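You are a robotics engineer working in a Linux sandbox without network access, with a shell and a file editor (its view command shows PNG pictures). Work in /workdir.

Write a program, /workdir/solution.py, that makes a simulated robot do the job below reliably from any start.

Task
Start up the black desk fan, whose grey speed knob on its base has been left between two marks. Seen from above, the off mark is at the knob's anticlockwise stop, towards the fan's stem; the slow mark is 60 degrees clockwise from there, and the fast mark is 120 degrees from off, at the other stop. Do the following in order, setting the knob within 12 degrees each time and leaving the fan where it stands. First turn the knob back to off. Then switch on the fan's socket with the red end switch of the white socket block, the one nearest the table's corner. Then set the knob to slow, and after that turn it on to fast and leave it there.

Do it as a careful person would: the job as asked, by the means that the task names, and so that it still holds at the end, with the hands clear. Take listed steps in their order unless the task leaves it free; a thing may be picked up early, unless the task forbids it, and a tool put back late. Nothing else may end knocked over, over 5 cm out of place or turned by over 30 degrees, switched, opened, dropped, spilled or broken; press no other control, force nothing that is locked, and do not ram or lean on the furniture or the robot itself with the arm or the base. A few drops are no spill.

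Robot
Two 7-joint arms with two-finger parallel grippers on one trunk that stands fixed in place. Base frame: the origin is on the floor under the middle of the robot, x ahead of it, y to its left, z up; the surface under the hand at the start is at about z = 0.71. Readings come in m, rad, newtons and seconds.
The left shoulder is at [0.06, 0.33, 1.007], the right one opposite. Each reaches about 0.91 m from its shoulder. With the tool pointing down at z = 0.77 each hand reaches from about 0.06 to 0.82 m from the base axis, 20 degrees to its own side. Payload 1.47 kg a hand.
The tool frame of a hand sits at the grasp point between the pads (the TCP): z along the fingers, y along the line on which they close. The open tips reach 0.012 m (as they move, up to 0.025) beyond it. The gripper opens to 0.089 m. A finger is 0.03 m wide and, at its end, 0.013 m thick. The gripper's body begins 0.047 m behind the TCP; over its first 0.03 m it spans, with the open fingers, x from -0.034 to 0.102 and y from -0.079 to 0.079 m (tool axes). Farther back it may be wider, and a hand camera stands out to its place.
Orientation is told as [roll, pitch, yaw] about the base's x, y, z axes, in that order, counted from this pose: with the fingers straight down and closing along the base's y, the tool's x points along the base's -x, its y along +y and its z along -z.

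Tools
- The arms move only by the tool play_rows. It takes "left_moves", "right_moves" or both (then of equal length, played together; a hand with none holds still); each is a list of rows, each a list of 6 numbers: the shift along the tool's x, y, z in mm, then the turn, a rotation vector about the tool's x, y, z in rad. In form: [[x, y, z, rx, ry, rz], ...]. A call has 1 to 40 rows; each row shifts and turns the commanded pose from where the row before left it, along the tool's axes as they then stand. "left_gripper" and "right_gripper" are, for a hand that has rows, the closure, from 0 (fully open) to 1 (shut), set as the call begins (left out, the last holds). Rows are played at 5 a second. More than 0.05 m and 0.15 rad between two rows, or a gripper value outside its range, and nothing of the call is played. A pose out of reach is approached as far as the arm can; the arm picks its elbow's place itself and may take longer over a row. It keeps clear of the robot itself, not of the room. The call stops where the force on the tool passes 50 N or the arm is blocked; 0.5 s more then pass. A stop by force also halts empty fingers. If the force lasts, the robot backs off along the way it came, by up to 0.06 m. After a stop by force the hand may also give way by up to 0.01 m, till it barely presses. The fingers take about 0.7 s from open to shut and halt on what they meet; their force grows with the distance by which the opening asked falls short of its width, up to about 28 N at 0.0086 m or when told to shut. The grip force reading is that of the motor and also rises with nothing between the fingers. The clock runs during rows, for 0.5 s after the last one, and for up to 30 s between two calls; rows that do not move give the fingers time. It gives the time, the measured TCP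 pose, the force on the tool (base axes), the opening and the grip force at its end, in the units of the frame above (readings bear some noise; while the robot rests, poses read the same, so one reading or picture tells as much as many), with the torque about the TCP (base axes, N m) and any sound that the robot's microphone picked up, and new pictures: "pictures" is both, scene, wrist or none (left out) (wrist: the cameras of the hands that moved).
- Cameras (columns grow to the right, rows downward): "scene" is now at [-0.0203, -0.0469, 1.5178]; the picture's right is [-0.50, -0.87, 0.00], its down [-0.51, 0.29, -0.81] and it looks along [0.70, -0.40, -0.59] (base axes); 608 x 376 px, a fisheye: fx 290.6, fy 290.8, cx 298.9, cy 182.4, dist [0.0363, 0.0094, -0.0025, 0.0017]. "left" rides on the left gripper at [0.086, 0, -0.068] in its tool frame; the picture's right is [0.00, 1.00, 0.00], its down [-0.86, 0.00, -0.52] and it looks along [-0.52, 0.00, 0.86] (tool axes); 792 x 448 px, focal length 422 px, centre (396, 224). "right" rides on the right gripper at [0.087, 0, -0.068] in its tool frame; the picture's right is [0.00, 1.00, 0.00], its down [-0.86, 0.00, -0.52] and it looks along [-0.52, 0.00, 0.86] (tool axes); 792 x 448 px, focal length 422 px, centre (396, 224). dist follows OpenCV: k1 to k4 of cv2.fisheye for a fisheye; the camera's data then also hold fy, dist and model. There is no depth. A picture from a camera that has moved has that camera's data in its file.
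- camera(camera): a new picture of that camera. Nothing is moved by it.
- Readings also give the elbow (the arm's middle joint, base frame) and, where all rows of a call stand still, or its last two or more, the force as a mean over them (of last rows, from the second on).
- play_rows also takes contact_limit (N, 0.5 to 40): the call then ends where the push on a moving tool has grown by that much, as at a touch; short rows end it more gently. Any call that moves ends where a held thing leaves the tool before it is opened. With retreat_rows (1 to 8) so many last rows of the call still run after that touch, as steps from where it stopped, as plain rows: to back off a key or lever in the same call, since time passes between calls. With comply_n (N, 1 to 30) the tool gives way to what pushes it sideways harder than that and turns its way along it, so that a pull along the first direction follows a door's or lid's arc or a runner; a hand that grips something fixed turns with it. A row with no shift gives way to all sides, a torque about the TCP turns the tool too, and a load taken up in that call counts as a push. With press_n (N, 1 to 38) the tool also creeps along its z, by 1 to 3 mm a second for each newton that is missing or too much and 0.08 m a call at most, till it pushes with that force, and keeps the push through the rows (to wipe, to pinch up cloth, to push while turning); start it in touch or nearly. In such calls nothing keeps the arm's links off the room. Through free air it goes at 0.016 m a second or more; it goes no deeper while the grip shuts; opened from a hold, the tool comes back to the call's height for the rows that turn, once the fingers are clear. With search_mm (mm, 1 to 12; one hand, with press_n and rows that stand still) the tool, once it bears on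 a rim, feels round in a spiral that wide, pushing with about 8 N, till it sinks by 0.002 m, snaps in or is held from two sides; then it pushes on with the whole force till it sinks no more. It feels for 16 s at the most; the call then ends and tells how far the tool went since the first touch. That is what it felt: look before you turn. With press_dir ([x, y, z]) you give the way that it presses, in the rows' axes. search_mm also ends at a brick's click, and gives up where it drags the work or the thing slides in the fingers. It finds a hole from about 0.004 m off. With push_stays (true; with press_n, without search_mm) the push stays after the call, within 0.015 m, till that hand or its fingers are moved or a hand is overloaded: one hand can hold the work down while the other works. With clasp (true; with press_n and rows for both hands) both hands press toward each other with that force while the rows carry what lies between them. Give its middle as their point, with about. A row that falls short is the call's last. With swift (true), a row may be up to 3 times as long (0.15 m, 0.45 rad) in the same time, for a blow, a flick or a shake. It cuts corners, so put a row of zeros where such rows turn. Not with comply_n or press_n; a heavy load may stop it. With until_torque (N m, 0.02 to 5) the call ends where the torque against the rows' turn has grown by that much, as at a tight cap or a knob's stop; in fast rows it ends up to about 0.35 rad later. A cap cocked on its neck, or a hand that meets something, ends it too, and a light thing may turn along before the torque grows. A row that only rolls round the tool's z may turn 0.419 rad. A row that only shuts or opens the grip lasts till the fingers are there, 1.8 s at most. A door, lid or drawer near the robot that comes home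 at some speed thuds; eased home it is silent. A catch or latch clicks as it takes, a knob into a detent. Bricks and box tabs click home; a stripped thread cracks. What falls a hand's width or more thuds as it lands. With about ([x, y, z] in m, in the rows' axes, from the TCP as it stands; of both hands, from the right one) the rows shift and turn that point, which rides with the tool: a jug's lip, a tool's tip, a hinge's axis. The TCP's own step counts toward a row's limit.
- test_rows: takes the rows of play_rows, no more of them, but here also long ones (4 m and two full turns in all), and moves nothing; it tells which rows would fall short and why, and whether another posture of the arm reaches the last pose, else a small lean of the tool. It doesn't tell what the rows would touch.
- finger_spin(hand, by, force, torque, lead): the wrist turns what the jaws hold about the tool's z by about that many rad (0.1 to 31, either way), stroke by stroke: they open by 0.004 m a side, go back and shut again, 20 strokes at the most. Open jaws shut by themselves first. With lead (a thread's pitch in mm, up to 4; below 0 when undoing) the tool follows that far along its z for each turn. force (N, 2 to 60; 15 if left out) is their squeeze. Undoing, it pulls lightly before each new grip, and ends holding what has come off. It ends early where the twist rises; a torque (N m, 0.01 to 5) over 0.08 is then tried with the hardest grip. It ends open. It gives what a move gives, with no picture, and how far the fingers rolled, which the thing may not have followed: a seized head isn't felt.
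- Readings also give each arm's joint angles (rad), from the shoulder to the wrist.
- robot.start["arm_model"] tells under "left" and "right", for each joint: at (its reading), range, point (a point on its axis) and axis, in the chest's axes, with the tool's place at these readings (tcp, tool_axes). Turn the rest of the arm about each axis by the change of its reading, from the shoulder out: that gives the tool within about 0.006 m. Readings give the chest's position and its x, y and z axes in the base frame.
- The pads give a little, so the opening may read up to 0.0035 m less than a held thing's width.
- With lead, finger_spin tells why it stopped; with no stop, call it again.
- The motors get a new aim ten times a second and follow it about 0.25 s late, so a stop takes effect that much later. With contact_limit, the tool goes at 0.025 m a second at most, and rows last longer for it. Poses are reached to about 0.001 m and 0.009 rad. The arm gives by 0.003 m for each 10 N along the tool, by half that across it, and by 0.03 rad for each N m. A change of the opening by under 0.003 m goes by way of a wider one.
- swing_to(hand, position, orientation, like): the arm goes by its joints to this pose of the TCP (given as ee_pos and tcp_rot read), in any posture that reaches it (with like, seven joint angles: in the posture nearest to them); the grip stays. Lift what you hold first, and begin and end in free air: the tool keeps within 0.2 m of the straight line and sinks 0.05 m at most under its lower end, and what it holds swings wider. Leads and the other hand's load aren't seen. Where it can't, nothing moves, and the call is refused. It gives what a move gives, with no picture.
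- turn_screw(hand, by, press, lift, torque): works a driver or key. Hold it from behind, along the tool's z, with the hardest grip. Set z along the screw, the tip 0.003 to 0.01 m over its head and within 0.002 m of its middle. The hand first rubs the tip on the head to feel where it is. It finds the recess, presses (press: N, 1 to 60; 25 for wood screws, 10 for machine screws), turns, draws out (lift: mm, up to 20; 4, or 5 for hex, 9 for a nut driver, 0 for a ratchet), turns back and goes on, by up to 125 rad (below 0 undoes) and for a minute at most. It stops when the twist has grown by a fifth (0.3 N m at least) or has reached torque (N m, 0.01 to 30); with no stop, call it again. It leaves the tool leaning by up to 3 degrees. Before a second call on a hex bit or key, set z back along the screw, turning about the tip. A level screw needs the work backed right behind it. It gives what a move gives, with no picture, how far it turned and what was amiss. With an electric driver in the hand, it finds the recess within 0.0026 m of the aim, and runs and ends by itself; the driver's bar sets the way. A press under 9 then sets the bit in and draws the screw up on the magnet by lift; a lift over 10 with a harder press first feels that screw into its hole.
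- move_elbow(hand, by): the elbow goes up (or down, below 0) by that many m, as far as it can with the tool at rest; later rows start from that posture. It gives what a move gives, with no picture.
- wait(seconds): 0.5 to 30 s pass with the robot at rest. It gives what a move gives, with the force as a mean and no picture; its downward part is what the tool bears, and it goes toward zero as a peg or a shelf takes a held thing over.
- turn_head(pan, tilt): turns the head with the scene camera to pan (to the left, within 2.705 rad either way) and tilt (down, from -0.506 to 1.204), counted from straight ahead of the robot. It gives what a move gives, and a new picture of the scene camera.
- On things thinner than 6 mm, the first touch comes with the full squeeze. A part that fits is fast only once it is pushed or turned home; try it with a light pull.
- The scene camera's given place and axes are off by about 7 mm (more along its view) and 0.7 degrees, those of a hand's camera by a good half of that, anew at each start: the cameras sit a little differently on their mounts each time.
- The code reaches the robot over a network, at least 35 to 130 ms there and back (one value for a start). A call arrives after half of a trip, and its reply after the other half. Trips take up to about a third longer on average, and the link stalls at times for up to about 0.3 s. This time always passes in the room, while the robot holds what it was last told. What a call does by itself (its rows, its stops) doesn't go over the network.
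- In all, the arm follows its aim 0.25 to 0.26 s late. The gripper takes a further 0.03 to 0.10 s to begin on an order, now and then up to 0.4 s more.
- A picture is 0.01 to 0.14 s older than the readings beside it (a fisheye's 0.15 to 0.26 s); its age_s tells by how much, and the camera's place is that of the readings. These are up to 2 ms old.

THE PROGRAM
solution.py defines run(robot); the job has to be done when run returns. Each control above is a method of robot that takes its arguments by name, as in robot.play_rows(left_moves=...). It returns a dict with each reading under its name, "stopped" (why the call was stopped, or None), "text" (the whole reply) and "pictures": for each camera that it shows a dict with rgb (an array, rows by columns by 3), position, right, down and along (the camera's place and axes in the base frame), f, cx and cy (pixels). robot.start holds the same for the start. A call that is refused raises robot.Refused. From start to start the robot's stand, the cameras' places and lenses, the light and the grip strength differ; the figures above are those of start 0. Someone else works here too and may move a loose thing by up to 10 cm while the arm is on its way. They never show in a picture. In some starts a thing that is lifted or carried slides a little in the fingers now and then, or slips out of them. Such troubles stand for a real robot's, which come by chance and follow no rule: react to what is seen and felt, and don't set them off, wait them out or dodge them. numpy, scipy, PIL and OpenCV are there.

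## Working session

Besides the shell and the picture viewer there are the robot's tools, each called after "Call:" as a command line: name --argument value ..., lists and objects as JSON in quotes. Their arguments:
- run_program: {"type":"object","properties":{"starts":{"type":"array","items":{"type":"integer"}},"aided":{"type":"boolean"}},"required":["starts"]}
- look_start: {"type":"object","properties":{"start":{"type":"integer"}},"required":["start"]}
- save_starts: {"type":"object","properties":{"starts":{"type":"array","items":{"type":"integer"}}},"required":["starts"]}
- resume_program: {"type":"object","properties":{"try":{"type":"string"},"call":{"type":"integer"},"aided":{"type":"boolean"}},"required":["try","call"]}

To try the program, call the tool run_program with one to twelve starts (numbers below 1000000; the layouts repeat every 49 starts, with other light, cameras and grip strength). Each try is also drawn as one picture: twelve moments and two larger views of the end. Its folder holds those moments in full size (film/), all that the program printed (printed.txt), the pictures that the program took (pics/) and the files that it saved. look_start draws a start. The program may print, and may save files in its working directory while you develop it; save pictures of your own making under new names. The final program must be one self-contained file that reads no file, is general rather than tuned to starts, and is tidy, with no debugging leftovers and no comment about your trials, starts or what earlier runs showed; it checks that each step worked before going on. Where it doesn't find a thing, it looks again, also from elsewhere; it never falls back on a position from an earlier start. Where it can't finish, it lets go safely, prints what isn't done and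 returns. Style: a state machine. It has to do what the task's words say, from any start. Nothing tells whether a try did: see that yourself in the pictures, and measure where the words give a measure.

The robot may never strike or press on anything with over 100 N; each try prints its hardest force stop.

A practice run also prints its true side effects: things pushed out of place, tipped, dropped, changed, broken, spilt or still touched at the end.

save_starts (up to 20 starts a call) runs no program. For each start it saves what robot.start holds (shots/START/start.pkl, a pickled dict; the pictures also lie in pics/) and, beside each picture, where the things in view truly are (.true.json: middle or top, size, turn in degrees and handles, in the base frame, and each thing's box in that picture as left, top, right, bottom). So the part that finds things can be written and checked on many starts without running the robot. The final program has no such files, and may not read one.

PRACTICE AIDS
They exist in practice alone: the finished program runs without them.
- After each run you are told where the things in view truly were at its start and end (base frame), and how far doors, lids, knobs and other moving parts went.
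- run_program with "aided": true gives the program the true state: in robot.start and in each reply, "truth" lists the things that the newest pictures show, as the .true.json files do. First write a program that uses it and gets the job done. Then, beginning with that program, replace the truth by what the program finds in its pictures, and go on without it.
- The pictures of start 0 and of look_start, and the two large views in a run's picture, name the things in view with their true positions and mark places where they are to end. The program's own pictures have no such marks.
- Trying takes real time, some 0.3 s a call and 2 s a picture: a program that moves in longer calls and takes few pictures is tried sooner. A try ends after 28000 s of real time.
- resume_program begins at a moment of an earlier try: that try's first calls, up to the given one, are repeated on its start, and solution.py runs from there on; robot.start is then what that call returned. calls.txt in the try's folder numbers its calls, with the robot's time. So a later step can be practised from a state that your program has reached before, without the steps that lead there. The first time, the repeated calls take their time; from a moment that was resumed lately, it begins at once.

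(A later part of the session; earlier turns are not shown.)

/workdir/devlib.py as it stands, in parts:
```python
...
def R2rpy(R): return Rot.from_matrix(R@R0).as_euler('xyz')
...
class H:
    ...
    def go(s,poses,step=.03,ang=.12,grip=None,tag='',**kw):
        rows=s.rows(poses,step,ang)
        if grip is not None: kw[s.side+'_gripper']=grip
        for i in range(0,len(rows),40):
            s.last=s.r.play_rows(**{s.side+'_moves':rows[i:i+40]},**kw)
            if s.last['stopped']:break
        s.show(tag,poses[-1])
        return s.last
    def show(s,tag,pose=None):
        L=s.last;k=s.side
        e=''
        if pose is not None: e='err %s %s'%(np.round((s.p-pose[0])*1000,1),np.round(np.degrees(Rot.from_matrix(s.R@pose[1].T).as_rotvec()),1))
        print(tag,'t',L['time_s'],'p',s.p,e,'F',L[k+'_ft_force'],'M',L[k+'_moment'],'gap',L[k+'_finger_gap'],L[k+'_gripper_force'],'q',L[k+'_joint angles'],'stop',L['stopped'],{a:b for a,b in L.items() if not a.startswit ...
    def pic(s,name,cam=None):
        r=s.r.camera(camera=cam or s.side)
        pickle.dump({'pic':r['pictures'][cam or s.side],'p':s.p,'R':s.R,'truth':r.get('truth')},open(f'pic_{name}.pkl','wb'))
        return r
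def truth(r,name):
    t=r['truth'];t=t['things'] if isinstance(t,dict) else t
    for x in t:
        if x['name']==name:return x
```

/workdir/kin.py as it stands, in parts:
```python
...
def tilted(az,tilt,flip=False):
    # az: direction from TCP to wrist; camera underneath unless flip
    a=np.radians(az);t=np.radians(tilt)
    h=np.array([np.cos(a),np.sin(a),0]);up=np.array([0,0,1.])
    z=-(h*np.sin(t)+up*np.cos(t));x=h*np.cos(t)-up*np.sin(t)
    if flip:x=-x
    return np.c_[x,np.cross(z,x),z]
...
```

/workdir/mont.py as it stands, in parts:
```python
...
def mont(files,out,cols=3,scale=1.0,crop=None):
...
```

View /workdir/v/a.png

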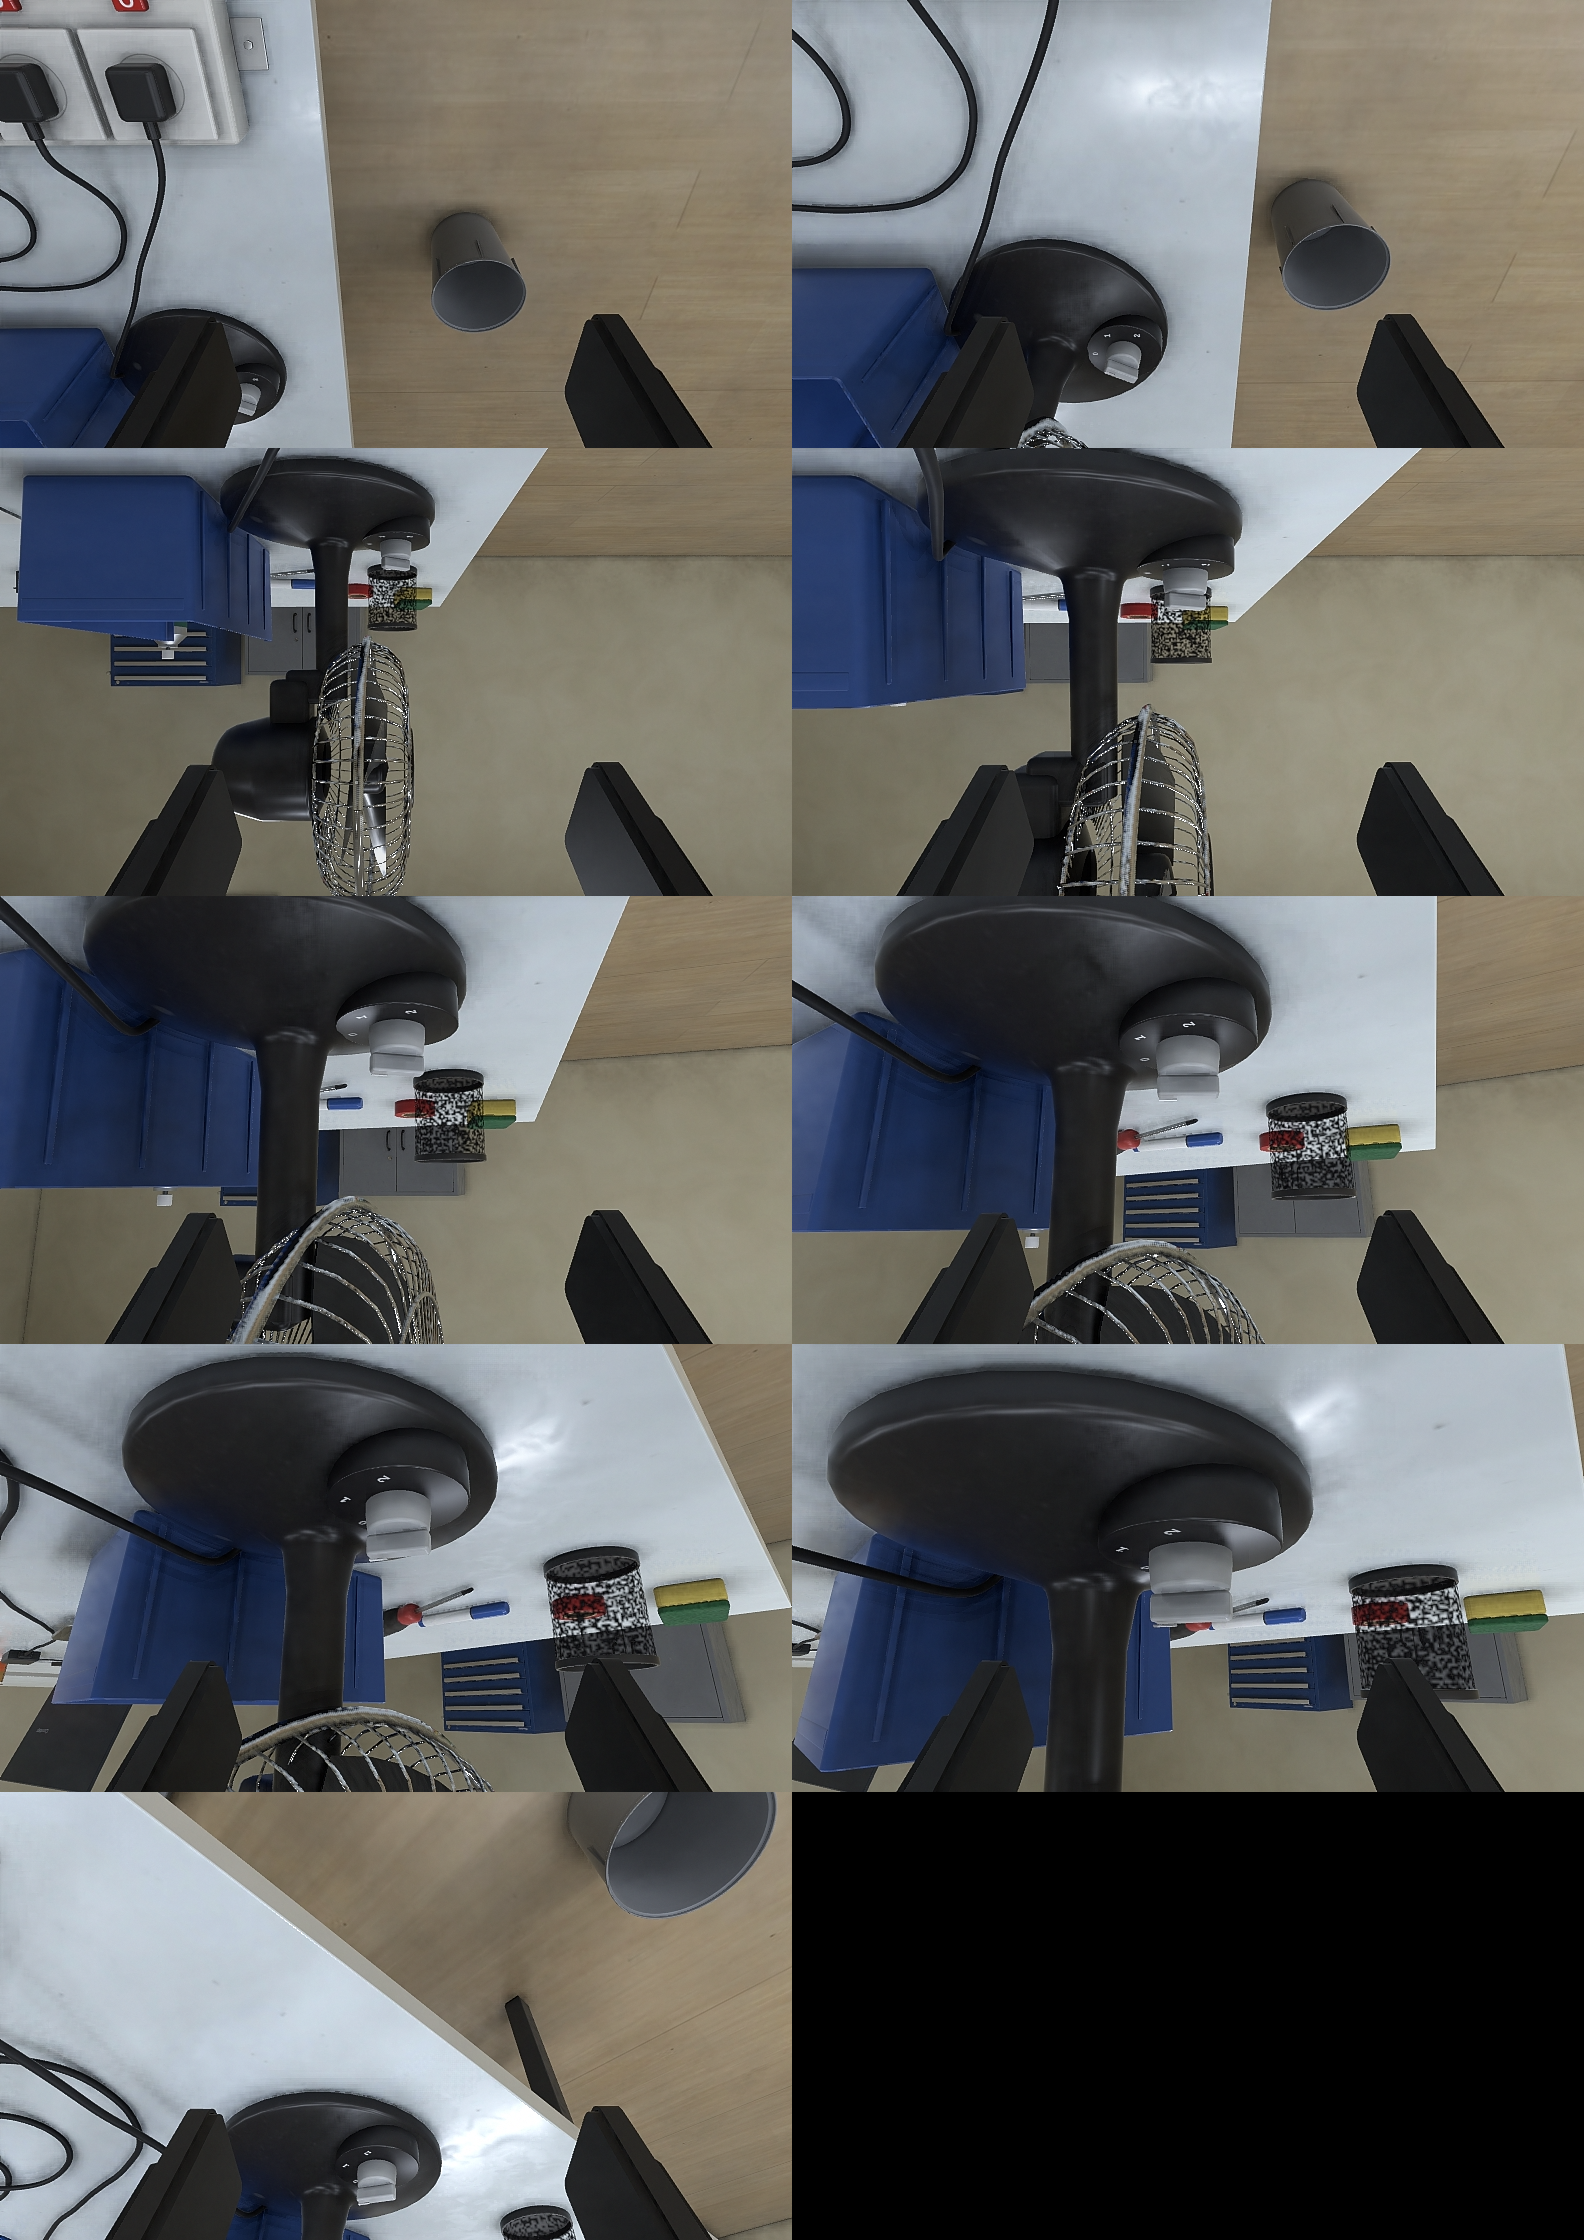

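View /workdir/runs/005_start4/film.png

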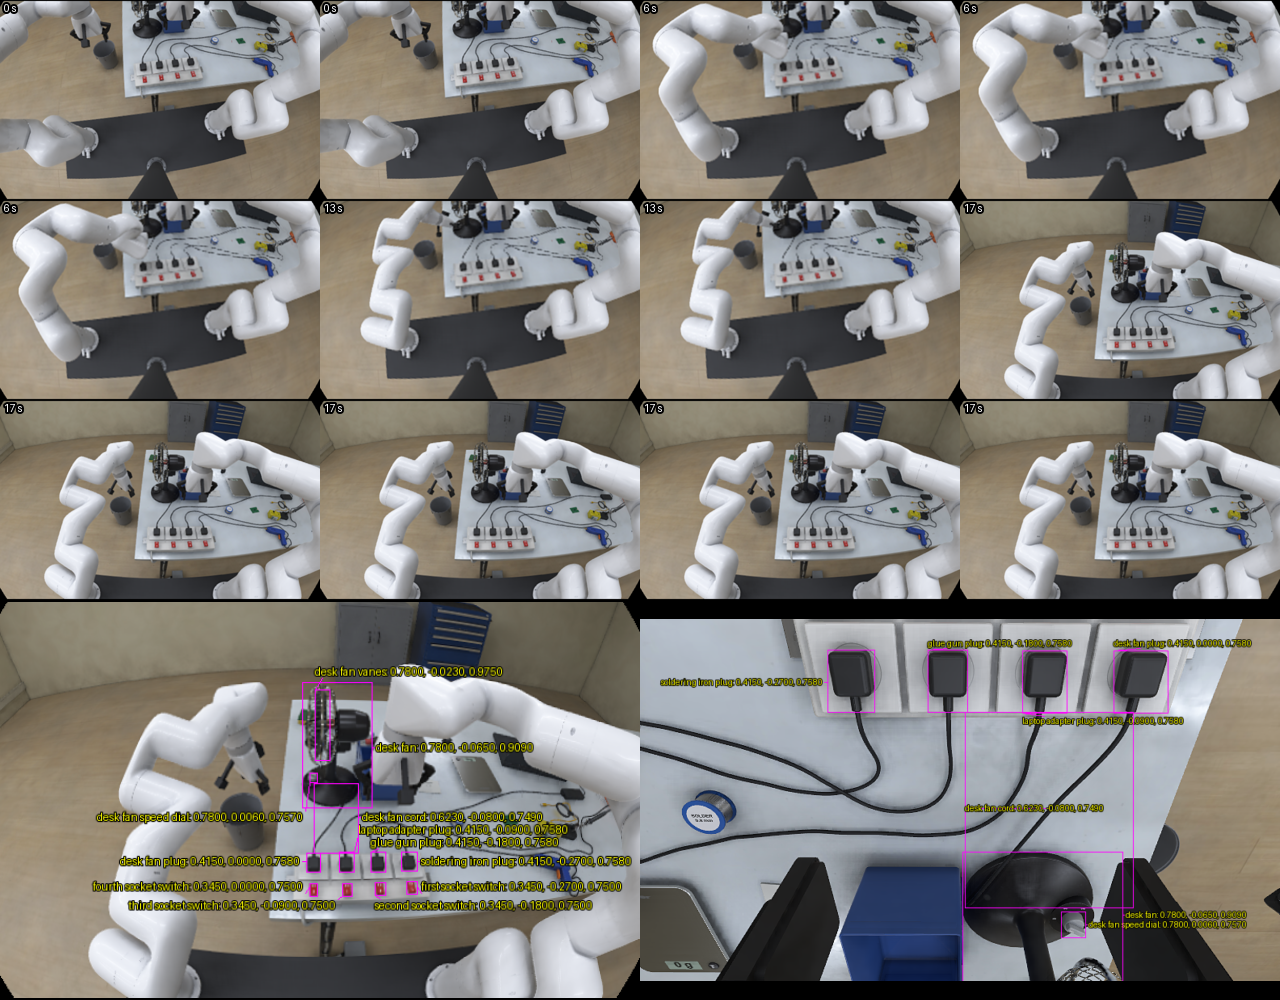

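```bash
cd /workdir; cat > cam.py <<'E'
import numpy as np,pickle,cv2
def load(run,n): return pickle.load(open(f'runs/{run}/pic_{n}.pkl','rb'))
def proj(c,P):
    P=np.atleast_2d(P)-c['position'];x=P@c['right'];y=P@c['down'];z=P@c['along']
    if c.get('model')=='fisheye':
        r=np.hypot(x,y);th=np.arctan2(r,z);k=c['dist'];d=th*(1+k[0]*th**2+k[1]*th**4+k[2]*th**6+k[3]*th**8)
        return np.c_[c['cx']+c['f']*d*x/r,c['cy']+c['fy']*d*y/r]
    return np.c_[c['cx']+c['f']*x/z,c['cy']+c['f']*y/z]
def ray(c,u,v):
    d=c['along']+(u-c['cx'])/c['f']*c['right']+(v-c['cy'])/c['f']*c['down'];return d/np.linalg.norm(d)
def hit(c,u,v,ax,val):
    d=ray(c,u,v);return c['position']+d*(val-c['position'][ax])/d[ax]
def crop(c,P,half=60,s=5,rot=True):
    u,v=proj(c,P)[0];im=cv2.getRectSubPix(np.ascontiguousarray(c['rgb'][...,::-1]),(2*half,2*half),(float(u),float(v)))
    im=cv2.resize(im,None,fx=s,fy=s,interpolation=cv2.INTER_CUBIC)
    return im[::-1,::-1].copy() if rot else im
E
python3 -c "
from cam import *;from mont import mont
K=np.array([.78,.006,.757])
mont([crop(load('005_start4',n)['pic'],K,h,s) for n,h,s in (('a',50,6),('c',50,6),('d',75,4),('e',75,4),('f',75,4),('g',100,3))],'v/a.png',3)
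"
```

```text
(no output)
```

View /workdir/v/a.png

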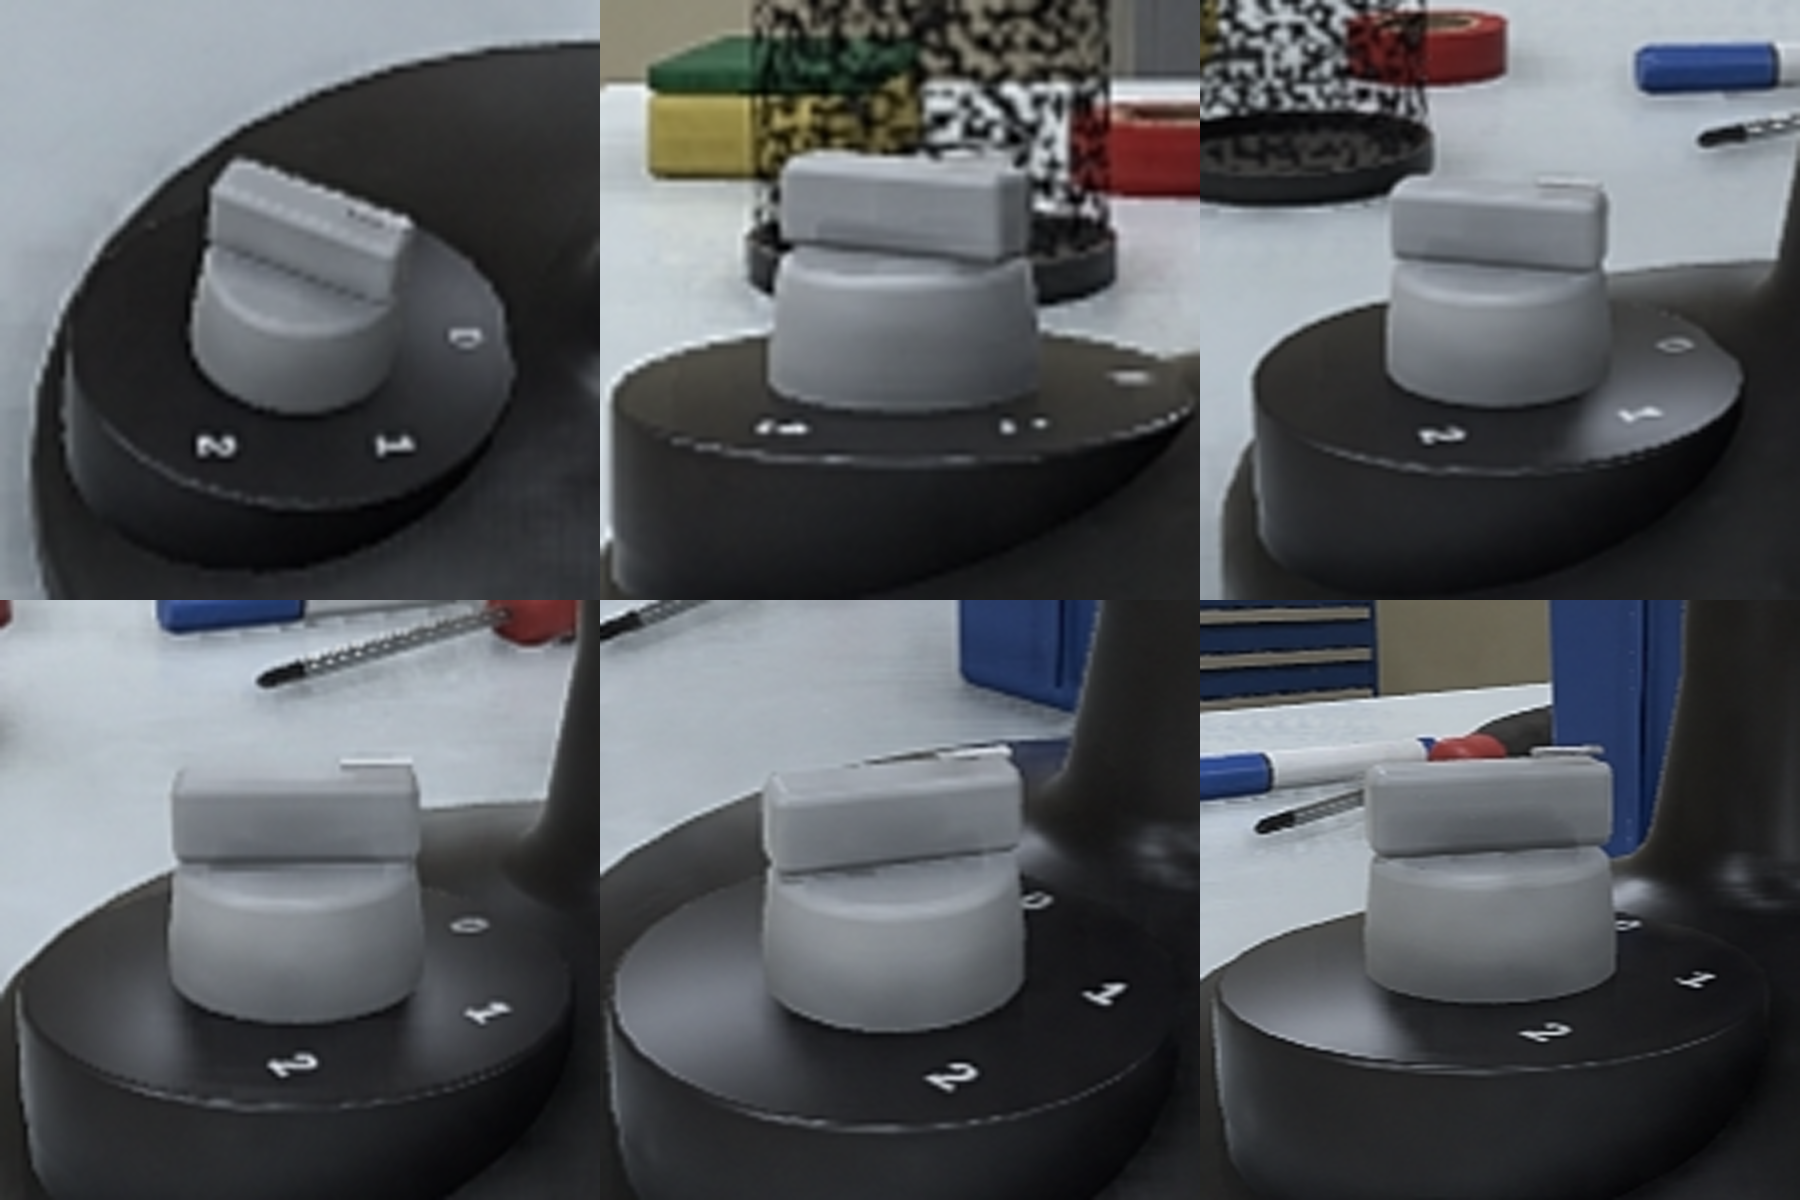

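```bash
cd /workdir; cat > ov.py <<'E'
from cam import *;from mont import mont
K=np.array([.78,.0055,0])
def circ(c,r,z,n=72): a=np.linspace(0,2*np.pi,n);return np.c_[c[0]+r*np.cos(a),c[1]+r*np.sin(a),np.full(n,z)]
ims=[]
for n in 'bc':
    c=load('005_start4',n)['pic'];s=2
    im=cv2.resize(c['rgb'][...,::-1],None,fx=s,fy=s,interpolation=cv2.INTER_CUBIC)
    def pl(P,col): cv2.polylines(im,[np.round(((proj(c,P)+.5)*s-.5)*8).astype(np.int32)],False,col,1,cv2.LINE_AA,3)
    for y in np.arange(-.14,.06,.02): pl(np.array([[.78,K[1]+y,.71],[.78,K[1]+y,1.1]]),(0,255,255) if abs(y)<1e-6 else (0,160,0))
    for z in np.arange(.72,1.1,.02): pl(np.array([[.78,K[1]-.14,z],[.78,K[1]+.04,z]]),(0,255,255) if abs(z-.84)<1e-6 else (0,160,0))
    pl(circ(K,.015,.746),(0,0,255));pl(circ(K,.034,.746),(0,0,255));pl(circ(K+[0,-.0555,0],.095,.71),(0,0,255))
    ims.append(im[::-1,::-1][:,500:1400])
mont(ims,'v/a.png',2)
E
python3 ov.py
```

```text
(no output)
```

View /workdir/v/a.png

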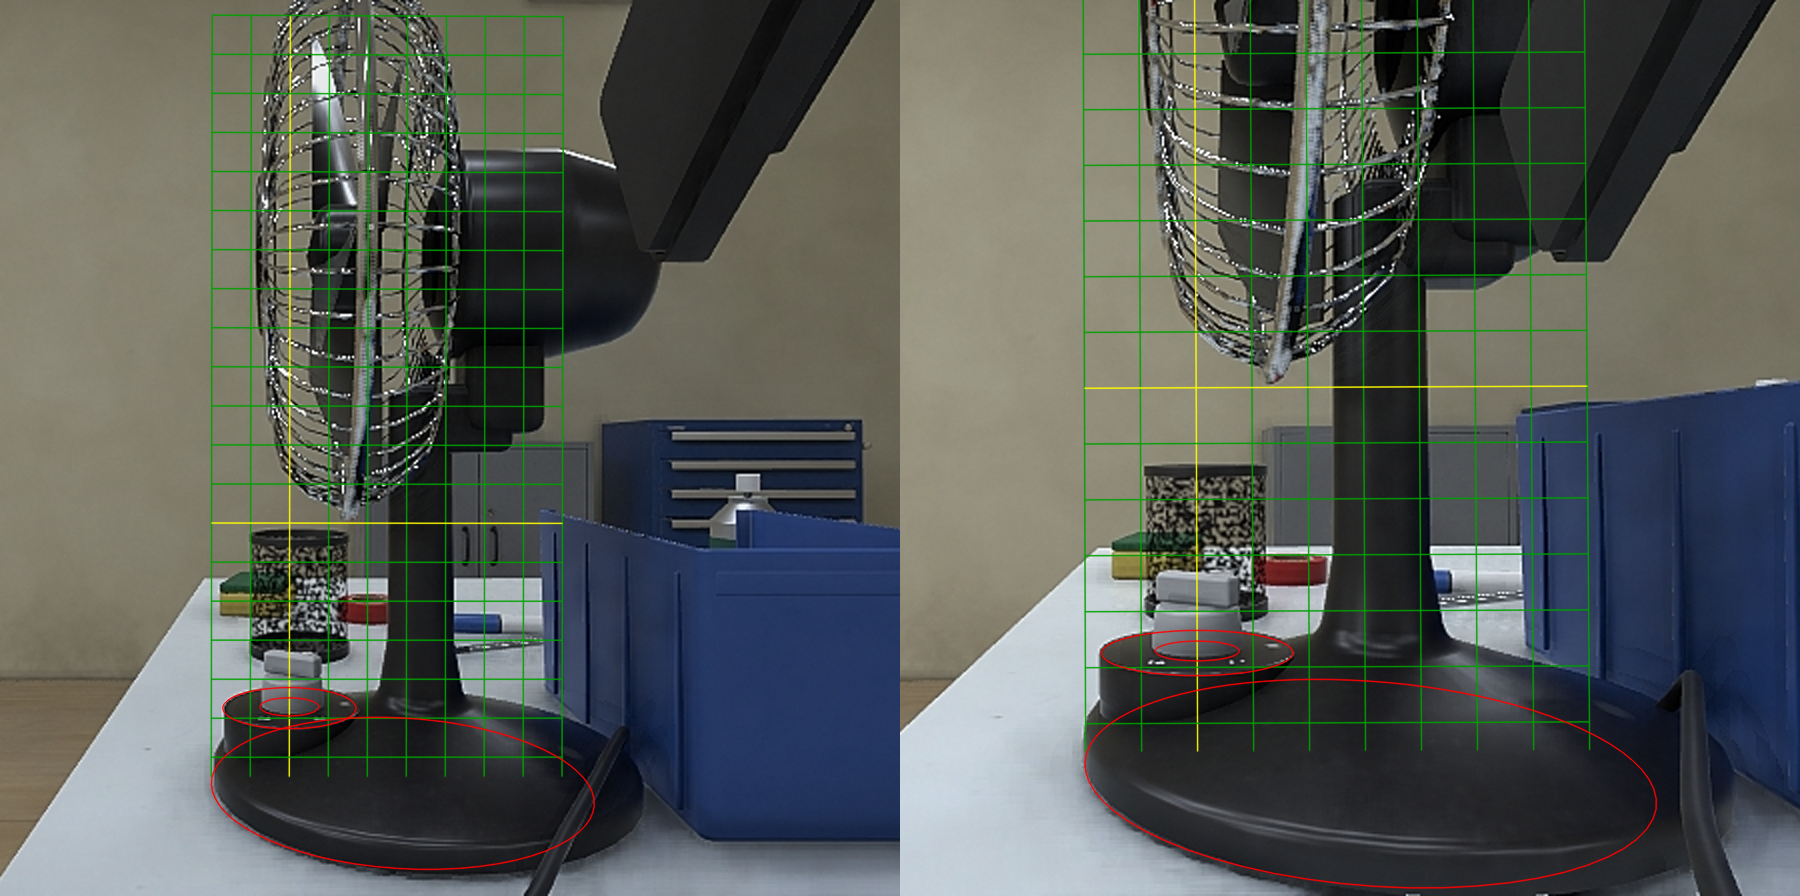

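```bash
cd /workdir; cat > clear.py <<'E'
from kin import *
def box(x0,x1,y0,y1,z0,z1,s=.005):
    g=np.meshgrid(*[np.linspace(a,b,max(2,int((b-a)/s)+1)) for a,b in ((x0,x1),(y0,y1),(z0,z1))]);return np.c_[g[0].ravel(),g[1].ravel(),g[2].ravel()]
def parts(gap=.045):
    g=gap/2
    fing=np.r_[box(-.015,.015,g,g+.013,-.02,.024),box(-.015,.015,-g-.013,-g,-.02,.024),box(-.018,.018,-g-.035,g+.035,-.085,-.02)]
    body=box(-.035,.035,-.052,.052,-.15,-.047)
    w=box(-.05,.05,-.05,.05,-.3,-.15);w=w[np.hypot(w[:,0],w[:,1])<.05]
    cam=box(.06,.102,-.025,.025,-.1,-.05)
    return dict(fing=fing,body=body,wrist=w,cam=cam)
prof=np.array([[0,.016],[.06,.015],[.095,.010],[.117,0],[.125,-.01],[.134,-.026],[.134,-.032],[.12,-.055],[.09,-.075],[0,-.085]])
import cv2
def cage(P,cyl=False):
    q=np.c_[np.hypot(P[:,0],P[:,2]-.975),P[:,1]]
    pr=np.array([[0,.016],[.134,.016],[.134,-.085],[0,-.085]]) if cyl else prof
    d=np.full(len(q),9.);ins=np.ones(len(q),bool)
    for a,b in zip(pr[:-1],pr[1:]):
        t=np.clip((q-a)@(b-a)/((b-a)@(b-a)),0,1);d=np.minimum(d,np.linalg.norm(q-a-t[:,None]*(b-a),axis=1))
        e=b-a;ins&=(e[0]*(q[:,1]-a[1])-e[1]*(q[:,0]-a[0]))<0
    return np.where(ins,-d,d).min()
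def pose(az,tilt,flip):
    R=tilted(az,tilt,flip)
    c=np.array([-.015 if flip else .015,0,.024])
    corner=np.array([0,0,.7485])
    return corner-R@c,R
if __name__=='__main__':
  P=parts()
  for flip in (0,1):
    for tilt in ((25,30,35,40,45,50,55) if not flip else (50,60,70,80,88)):
        s=''
        for az in range(105,200,15):
            p,R=pose(az,tilt,flip);A=np.concatenate([v@R.T+p for v in P.values()])
            s+=' %d:%4d/%4d'%(az,1000*cage(A),1000*cage(A,1))
        print(flip,tilt,'floor %3d'%(1000*(A[:,2].min()-.71)),s)
E
python3 clear.py
```

```text
0 25 floor  38  105: -10/ -23 120: -22/ -32 135: -35/ -42 150: -44/ -50 165: -45/ -50 180: -46/ -50 195: -47/ -50
0 30 floor  38  105:   0/ -16 120: -12/ -24 135: -24/ -34 150: -37/ -44 165: -42/ -50 180: -44/ -50 195: -47/ -50
0 35 floor  38  105:   8/ -10 120:  -1/ -16 135: -14/ -25 150: -27/ -36 165: -38/ -45 180: -41/ -50 195: -45/ -50
0 40 floor  38  105:  16/  -4 120:   8/ -10 135:  -2/ -18 150: -15/ -26 165: -27/ -32 180: -33/ -40 195: -41/ -50
0 45 floor  29  105:  24/   1 120:  17/  -3 135:   7/ -10 150:  -3/ -15 165: -15/ -20 180: -24/ -32 195: -32/ -39
0 50 floor  19  105:  31/   8 120:  25/   3 135:  16/  -1 150:   6/  -6 165:  -4/ -10 180: -11/ -16 195: -18/ -23
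0 55 floor   9  105:  38/  15 120:  32/  11 135:  24/   6 150:  14/   2 165:   7/   0 180:   1/   0 195:  -3/  -8
1 50 floor  38  105: -32/ -40 120: -37/ -43 135: -38/ -44 150: -39/ -44 165: -38/ -43 180: -39/ -41 195: -44/ -49
1 60 floor  38  105: -11/ -17 120: -17/ -23 135: -23/ -29 150: -28/ -34 165: -32/ -38 180: -36/ -41 195: -43/ -50
1 70 floor  38  105:  12/   6 120:   4/  -2 135:  -4/ -12 150: -13/ -22 165: -23/ -32 180: -31/ -38 195: -35/ -40
1 80 floor  31  105:  35/  28 120:  26/  17 135:  15/   3 150:   3/ -11 165:  -9/ -20 180: -19/ -22 195: -22/ -26
1 88 floor  14  105:  54/  45 120:  45/  32 135:  32/  15 150:  18/  -2 165:   6/  -6 180:  -4/  -6 195:  -8/ -10
```

```bash
cd /workdir; cat > reach2.py <<'E'
from clear import *
st=pickle.load(open('shots/0/start.pkl','rb'))
A=Arm(st,'left')
np.set_printoptions(precision=2,suppress=True,linewidth=200)
S=np.array([.06,.33,1.007])
for k in ([.83,.0055,0],[.78,-.044,0],[.78,.055,0],[.73,.006,0]):
  for tilt,flip in ((52,0),(85,1)):
    print(k,tilt,flip)
    q=np.array([.3,1,0,1,0.5,1,2.0 if not flip else -1.5])
    for az in (105,110,115,120,125,130,140,150):
        p,R=pose(az,tilt,flip);p=p+k
        w=p-R[:,2]*.2468-S;ax=w@R[:,2];rad=np.sqrt(w@w-ax*ax)
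        q,e=A.ik(p,R,q)
        print('   ',az,'slack mm %.0f'%(1000*(.6489-np.hypot(ax,rad-.076))),q,round(e*1000,1),A.fk(q,True)[2][3])
E
time python3 reach2.py
```

```text
[0.83, 0.0055, 0] 52 0
    105 slack mm -15 [0.09 1.6  0.85 0.4  0.04 0.85 1.75] 11.0 [0.35 0.27 0.96]
    110 slack mm -2 [0.1  1.6  0.86 0.4  0.01 0.8  1.82] 1.6 [0.35 0.26 0.96]
    115 slack mm 9 [0.26 1.73 0.85 0.06 0.01 0.87 1.9 ] 0.0 [0.32 0.22 0.93]
    120 slack mm 19 [ 0.31  1.77  0.83 -0.03  0.    0.84  1.98] 3.5 [0.31 0.21 0.91]
    125 slack mm 28 [ 0.33  1.78  0.79 -0.03 -0.01  0.79  2.08] 10.8 [0.31 0.21 0.91]
    130 slack mm 34 [ 0.34  1.79  0.75 -0.03 -0.03  0.72  2.19] 17.2 [0.31 0.2  0.91]
    140 slack mm 43 [ 0.39  1.8   0.89 -0.03 -0.36  0.59  2.47] 26.7 [0.3  0.19 0.91]
    150 slack mm 47 [ 0.43  1.8   1.23 -0.03 -1.    0.49  2.86] 31.3 [0.29 0.17 0.92]
[0.83, 0.0055, 0] 85 1
    105 slack mm -18 [-0.04  1.86  1.5   0.4   0.06  0.89 -1.87] 12.9 [0.34 0.29 0.92]
    110 slack mm -0 [-0.02  1.88  1.55  0.4   0.05  0.84 -1.89] 0.4 [0.34 0.28 0.92]
    115 slack mm 15 [ 0.25  1.88  1.61 -0.03  0.1   0.92 -1.9 ] 0.0 [0.32 0.21 0.92]
    120 slack mm 28 [ 0.27  1.89  1.58 -0.03  0.18  0.86 -1.93] 10.9 [0.31 0.21 0.92]
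    125 slack mm 39 [ 0.29  1.9   1.39 -0.03  0.44  0.78 -1.97] 21.0 [0.31 0.2  0.9 ]
    130 slack mm 48 [ 0.32  1.93  1.   -0.03  0.92  0.69 -2.03] 29.9 [0.3  0.21 0.88]
    140 slack mm 57 [ 0.39  1.92  0.76 -0.03  1.4   0.44 -2.23] 41.8 [0.29 0.2  0.87]
    150 slack mm 58 [ 0.46  1.84  1.07 -0.03  1.61  0.15 -2.68] 42.6 [0.29 0.17 0.9 ]
[0.78, -0.044, 0] 52 0
    105 slack mm 21 [0.19 1.29 0.33 0.86 0.78 0.69 1.51] 0.0 [0.35 0.26 1.04]
    110 slack mm 32 [0.19 1.23 0.34 0.98 0.83 0.56 1.5 ] 0.0 [0.34 0.26 1.06]
    115 slack mm 42 [0.19 1.19 0.36 1.06 0.89 0.44 1.51] 0.0 [0.34 0.26 1.07]
    120 slack mm 51 [0.2  1.16 0.38 1.12 0.94 0.33 1.51] 0.0 [0.34 0.25 1.08]
    125 slack mm 58 [0.22 1.15 0.39 1.16 0.99 0.22 1.52] 0.0 [0.34 0.25 1.08]
    130 slack mm 63 [0.24 1.14 0.41 1.18 1.03 0.12 1.54] 0.0 [0.33 0.24 1.09]
    140 slack mm 69 [ 0.29  1.15  0.42  1.18  1.11 -0.07  1.6 ] 0.0 [0.33 0.23 1.08]
    150 slack mm 71 [ 0.43  1.17  0.29  1.13  1.19 -0.2   1.76] 0.0 [0.32 0.2  1.08]
[0.78, -0.044, 0] 85 1
    105 slack mm 21 [-0.02  1.51  0.61  0.83  1.23  0.89 -2.28] 0.0 [0.36 0.31 0.98]
    110 slack mm 36 [-0.07  1.45  0.67  0.98  1.34  0.77 -2.42] 0.0 [0.36 0.32 1.  ]
    115 slack mm 50 [-0.11  1.42  0.73  1.08  1.45  0.66 -2.56] 0.0 [0.36 0.33 1.01]
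    120 slack mm 61 [-0.14  1.41  0.8   1.15  1.6   0.57 -2.72] 0.0 [0.36 0.33 1.02]
    125 slack mm 70 [-0.16  1.42  0.85  1.19  1.77  0.51 -2.91] 0.0 [0.36 0.34 1.02]
    130 slack mm 76 [-0.08  1.31  0.67  1.25  2.11  0.61 -3.03] 0.0 [0.36 0.32 1.04]
    140 slack mm 82 [ 0.26  1.13  0.19  1.37  2.68  0.82 -3.03] 0.0 [0.33 0.25 1.09]
    150 slack mm 81 [ 0.49  1.1  -0.04  1.41  3.03  0.85 -3.03] 4.9 [0.31 0.2  1.09]
[0.78, 0.055, 0] 52 0
    105 slack mm 43 [0.01 1.16 0.33 1.08 0.84 0.75 1.33] 0.0 [0.35 0.31 1.08]
    110 slack mm 56 [0.01 1.11 0.35 1.18 0.91 0.63 1.33] 0.0 [0.34 0.31 1.09]
    115 slack mm 68 [0.01 1.07 0.37 1.26 0.97 0.52 1.32] 0.0 [0.34 0.31 1.1 ]
    120 slack mm 79 [0.01 1.05 0.4  1.31 1.04 0.41 1.31] 0.0 [0.34 0.31 1.11]
    125 slack mm 88 [0.01 1.04 0.43 1.35 1.11 0.3  1.29] 0.0 [0.34 0.31 1.12]
    130 slack mm 95 [0.01 1.03 0.48 1.38 1.19 0.18 1.26] 0.0 [0.34 0.3  1.12]
    140 slack mm 105 [-0.03  1.09  0.66  1.35  1.35 -0.08  1.12] 0.0 [0.34 0.31 1.11]
    150 slack mm 110 [-0.12  1.24  0.95  1.38  1.01 -0.44  1.34] 0.0 [0.35 0.32 1.07]
[0.78, 0.055, 0] 85 1
    105 slack mm 34 [-0.2   1.42  0.54  0.98  1.22  1.02 -2.32] 0.0 [0.36 0.36 1.01]
    110 slack mm 52 [-0.24  1.37  0.59  1.12  1.32  0.91 -2.43] 0.0 [0.35 0.37 1.02]
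    115 slack mm 69 [-0.28  1.33  0.64  1.23  1.43  0.81 -2.54] 0.0 [0.35 0.38 1.04]
    120 slack mm 83 [-0.31  1.31  0.69  1.31  1.56  0.73 -2.67] 0.0 [0.35 0.39 1.04]
    125 slack mm 96 [-0.33  1.3   0.73  1.37  1.71  0.66 -2.82] 0.0 [0.35 0.39 1.05]
    130 slack mm 106 [-0.35  1.29  0.77  1.41  1.88  0.61 -2.99] 0.0 [0.35 0.4  1.05]
    140 slack mm 118 [-0.01  1.07  0.31  1.55  2.46  0.88 -3.03] 0.0 [0.34 0.32 1.1 ]
    150 slack mm 121 [ 0.27  1.    0.04  1.62  2.86  0.97 -3.03] 0.0 [0.32 0.25 1.12]
[0.73, 0.006, 0] 52 0
    105 slack mm 82 [0.03 1.02 0.39 1.35 0.96 0.58 1.24] 0.0 [0.33 0.3  1.12]
    110 slack mm 94 [0.03 1.   0.42 1.41 1.03 0.47 1.22] 0.0 [0.33 0.3  1.13]
    115 slack mm 104 [0.03 0.98 0.46 1.46 1.11 0.36 1.2 ] 0.0 [0.33 0.3  1.13]
    120 slack mm 114 [0.02 0.98 0.51 1.49 1.2  0.25 1.16] 0.0 [0.33 0.3  1.13]
    125 slack mm 121 [0.01 0.98 0.57 1.49 1.3  0.13 1.1 ] 0.0 [0.33 0.3  1.13]
    130 slack mm 127 [-0.01  1.01  0.65  1.47  1.45  0.01  0.97] 0.0 [0.33 0.3  1.13]
    140 slack mm 134 [0.27 0.93 0.29 1.39 2.13 0.06 0.67] 0.0 [0.31 0.25 1.14]
    150 slack mm 136 [ 0.53  0.93 -0.04  1.35  2.54  0.06  0.62] 0.0 [0.29 0.2  1.14]
[0.73, 0.006, 0] 85 1
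    105 slack mm 76 [-0.18  1.27  0.52  1.28  1.43  0.96 -2.52] 0.0 [0.35 0.36 1.05]
    110 slack mm 93 [-0.2   1.23  0.56  1.38  1.55  0.87 -2.63] 0.0 [0.35 0.36 1.06]
    115 slack mm 107 [-0.23  1.21  0.6   1.45  1.68  0.81 -2.75] 0.0 [0.35 0.37 1.07]
    120 slack mm 120 [-0.25  1.19  0.63  1.51  1.83  0.76 -2.88] 0.0 [0.35 0.37 1.08]
    125 slack mm 130 [-0.26  1.18  0.66  1.55  1.99  0.73 -3.02] 0.0 [0.35 0.37 1.08]
    130 slack mm 138 [-0.07  1.06  0.42  1.62  2.28  0.88 -3.03] 0.0 [0.34 0.33 1.11]
    140 slack mm 145 [ 0.24  0.96  0.12  1.73  2.69  1.02 -3.03] 0.0 [0.32 0.26 1.13]
    150 slack mm 146 [ 0.49  0.93 -0.07  1.77  3.03  1.05 -3.03] 1.3 [0.3  0.21 1.14]
real	0m7.659s
user	0m7.574s
sys	0m0.133s
```

```bash
cd /workdir; cat >> devlib.py <<'E'
def kpose(K,az,tilt=52,back=0,lift=.004):
    R=tilted(az,tilt)
    return np.array(K)+[0,0,lift]-R@np.array([.015,0,.024])-R[:,2]*back,R
def clo(gap): return float(np.clip(1-gap/.089,0,1))
def arc(K,a0,a1,step=3,**kw):
    n=max(1,int(np.ceil(abs(a1-a0)/step)))
    return [kpose(K,a,**kw) for a in np.linspace(a0,a1,n+1)[1:]]
def dial(r):
    t=truth(r,'desk fan speed dial');return t and (t['now'],t['pivot'])
E
cat > ex2.py <<'E'
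def run(robot):
    h=H(robot)
    K=np.array(truth(robot.start,'desk fan speed dial')['pivot'])
    p,R=kpose(K,130,back=.16)
    h.last=robot.swing_to(hand='left',position=list(map(float,p)),orientation=list(map(float,R2rpy(R))),like=[.2,.9,.4,1.4,1,.3,1.5]);h.show('swing',(p,R))
    print(h.last['text'])
    h.pic('a')
    h.go([kpose(K,140,back=.05)],grip=clo(.048),tag='pre');h.pic('b')
    h.go([kpose(K,140)],tag='in',contact_limit=5);print(dial(h.pic('c')))
    h.go([(h.p,h.R)],grip=clo(.027),tag='grip');print(dial(h.last));print(dial(h.pic('d')))
    for a in range(135,114,-5):
        h.go(arc(K,a+5,a),tag='cw %d'%a);print(dial(h.last))
    h.go([(h.p,h.R)],grip=clo(.048),tag='open');print(dial(h.pic('e')))
    h.go(arc(K,115,140),tag='back',contact_limit=5)
    h.go([(h.p,h.R)],grip=clo(.027),tag='grip');print(dial(h.last))
    for a in range(135,114,-5):
        h.go(arc(K,a+5,a),tag='cw %d'%a);print(dial(h.last))
    h.go([(h.p,h.R)],grip=clo(.048),tag='open');print(dial(h.pic('f')))
    h.go([kpose(K,115,back=.1)],tag='out');print(dial(h.pic('g')))
E
cat devlib.py ex2.py > solution.py
```

```text
(no output)
```

Call:
run_program --starts '[4]' --aided true

```text
start 4: the program ran to its end; ended at 31 s after 26 calls; force stops 0; side effects: none; picture: runs/006_start4/film.png
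truly, at the start (base frame, m): desk fan speed dial middle [0.78, 0.006, 0.757], turned to 30.0 degrees (shut 0.0, open 120.0); fourth socket switch middle [0.345, 0.0, 0.75], turned to -10.0 degrees (shut -10.0, open 10.0); glue gun plug middle [0.415, -0.18, 0.758], turned 90.0 degrees; laptop adapter plug middle [0.415, -0.09, 0.758], turned 90.0 degrees; soldering iron plug middle [0.415, -0.27, 0.758], turned 90.0 degrees; second socket switch middle [0.345, -0.18, 0.75], turned to -10.0 degrees (shut -10.0, open 10.0); third socket switch middle [0.345, -0.09, 0.75], turned to -10.0 degrees (shut -10.0, open 10.0); desk fan plug middle [0.415, 0.0, 0.758], turned 90.0 degrees; first socket switch middle [0.345, -0.27, 0.75], turned to -10.0 degrees (shut -10.0, open 10.0); desk fan cord middle [0.623, -0.08, 0.749]; desk fan vanes middle [0.78, -0.023, 0.975], turned to 0.3 degrees (shut 0.0, open 180.0); desk fan middle [0.78, -0.065, 0.909], turned 180.0 degrees
truly, at the end (base frame, m): desk fan speed dial middle [0.782, 0.004, 0.757], turned to 85.6 degrees (shut 0.0, open 120.0); fourth socket switch middle [0.345, 0.0, 0.75], turned to -10.0 degrees (shut -10.0, open 10.0); desk fan middle [0.781, -0.066, 0.909], turned 179.0 degrees; desk fan vanes middle [0.781, -0.024, 0.975], turned to 0.3 degrees (shut 0.0, open 180.0); desk fan cord middle [0.623, -0.08, 0.75]; glue gun plug middle [0.415, -0.18, 0.758], turned 90.0 degrees; laptop adapter plug middle [0.415, -0.09, 0.758], turned 90.0 degrees; soldering iron plug middle [0.415, -0.27, 0.758], turned 90.0 degrees; second socket switch middle [0.345, -0.18, 0.75], turned to -10.0 degrees (shut -10.0, open 10.0); third socket switch middle [0.345, -0.09, 0.75], turned to -10.0 degrees (shut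 -10.0, open 10.0); first socket switch middle [0.345, -0.27, 0.75], turned to -10.0 degrees (shut -10.0, open 10.0); desk fan plug middle [0.415, 0.0, 0.758], turned 90.0 degrees; pen pot middle [1.04, 0.0, 0.759], turned 90.0 degrees; parts bin middle [0.82, -0.24, 0.772], turned 90.0 degrees
truly, parts that move: desk fan speed dial turns from 0 (shut) to 120 (open) degrees: 30 at the start, 30 to 85.6 on the way, 85.6 at the end; fourth socket switch turns from -10 (shut) to 10 (open) degrees: -10 at the start, -10 to -10 on the way, -10 at the end; second socket switch turns from -10 (shut) to 10 (open) degrees: -10 at the start, -10 to -10 on the way, -10 at the end; third socket switch turns from -10 (shut) to 10 (open) degrees: -10 at the start, -10 to -10 on the way, -10 at the end; first socket switch turns from -10 (shut) to 10 (open) degrees: -10 at the start, -10 to -10 on the way, -10 at the end; desk fan vanes turns from 0 (shut) to 180 (open) degrees: 0.3 at the start, 0.3 to 0.4 on the way, 0.3 at the end
 -0.4] M [0.02, -0.02, 0.03] gap 0.0478 0.0 q [0.155, 1.096, 0.504, 1.258, 1.401, -0.061, 1.218] stop None {"left joints allow a turn about the tool's z of": [6.283, -1.745]}
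grip t 23.2 p [0.77   0.0141 0.7736] err [ 0.  -0.4  0.7] [0.  0.  0.1] F [0.5, 0.2, 2.0] M [-0.15, 0.12, 0.03] gap 0.0315 16.6 q [0.155, 1.096, 0.506, 1.26, 1.403, -0.063, 1.218] stop None {"left joints allow a turn about the tool's z of": [6.283, -1.745]}
(60.2, [0.78, 0.006, 0.746])
cw 135 t 24.2 p [0.7709 0.0149 0.7734] err [-2.3  2.1 -3.2] [ 0.1  0.3 -0.3] F [-6.5, 4.9, 1.2] M [-0.08, 0.12, -0.04] gap 0.0315 17.3 q [0.166, 1.066, 0.421, 1.292, 1.302, 0.077, 1.304] stop None {"left joints allow a turn about the tool's z of": [6.283, -1.745]}
(65.8, [0.78, 0.006, 0.746])
cw 130 t 25.3 p [0.7746 0.0148 0.7732] err [ 0.8  1.4 -3.4] [0.1 0.2 0.1] F [-1.6, 3.4, -3.0] M [0.13, 0.11, 0.0] gap 0.0315 16.9 q [0.166, 1.068, 0.374, 1.278, 1.227, 0.182, 1.339] stop None {"left joints allow a turn about the tool's z of": [6.109, -1.745]}
(69.1, [0.783, 0.005, 0.746])
cw 125 t 26.2 p [0.7752 0.0149 0.7746] err [ 0.8  1.  -2. ] [ 0.5 -0.   0.4] F [-1.9, 5.0, -6.5] M [0.15, -0.01, 0.03] gap 0.0315 16.9 q [0.164, 1.068, 0.337, 1.26, 1.157, 0.283, 1.36] stop None {"left joints allow a turn about the tool's z of": [5.76, -1.745]}
(74.0, [0.783, 0.004, 0.747])
cw 120 t 27.2 p [0.776  0.0141 0.7777] err [ 0.8 -0.3  1.1] [ 0.2 -0.6 -0.3] F [0.8, 3.4, -6.4] M [0.29, -0.13, 0.02] gap 0.0315 16.7 q [0.147, 1.08, 0.318, 1.225, 1.094, 0.398, 1.351] stop None {"left joints allow a turn about the tool's z of": [5.585, -1.745]}
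(80.8, [0.783, 0.003, 0.75])
cw 115 t 28.2 p [0.7763 0.0145 0.7767] err [ 0.4 -0.3  0.1] [-0.1  0.   0.3] F [2.4, 3.1, -6.9] M [0.12, -0.17, 0.04] gap 0.0315 17.0 q [0.14, 1.105, 0.295, 1.175, 1.035, 0.504, 1.368] stop None {"left joints allow a turn about the tool's z of": [5.411, -1.745]}
(85.5, [0.782, 0.003, 0.749])
open t 29.6 p [0.776  0.0137 0.7775] err [-0.3 -0.8  0.8] [ 0.1 -0.2 -0.2] F [0.8, -0.7, 0.1] M [-0.02, 0.02, 0.02] gap 0.0483 0.0 q [0.141, 1.103, 0.295, 1.175, 1.031, 0.504, 1.368] stop None {"left joints allow a turn about the tool's z of": [5.411, -1.745]}
(85.6, [0.782, 0.004, 0.746])
out t 31.2 p [0.7421 0.083  0.8418] err [-0.5 -3.2  3.6] [-0.7  0.2 -0.1] F [0.2, 0.4, 0.3] M [0.01, 0.03, 0.0] gap 0.0483 0.1 q [-0.026, 0.81, 0.328, 1.51, 1.096, 0.572, 1.272] stop None {"left joints allow a turn about the tool's z of": [5.585, -1.745]}
(85.6, [0.782, 0.004, 0.746])
```

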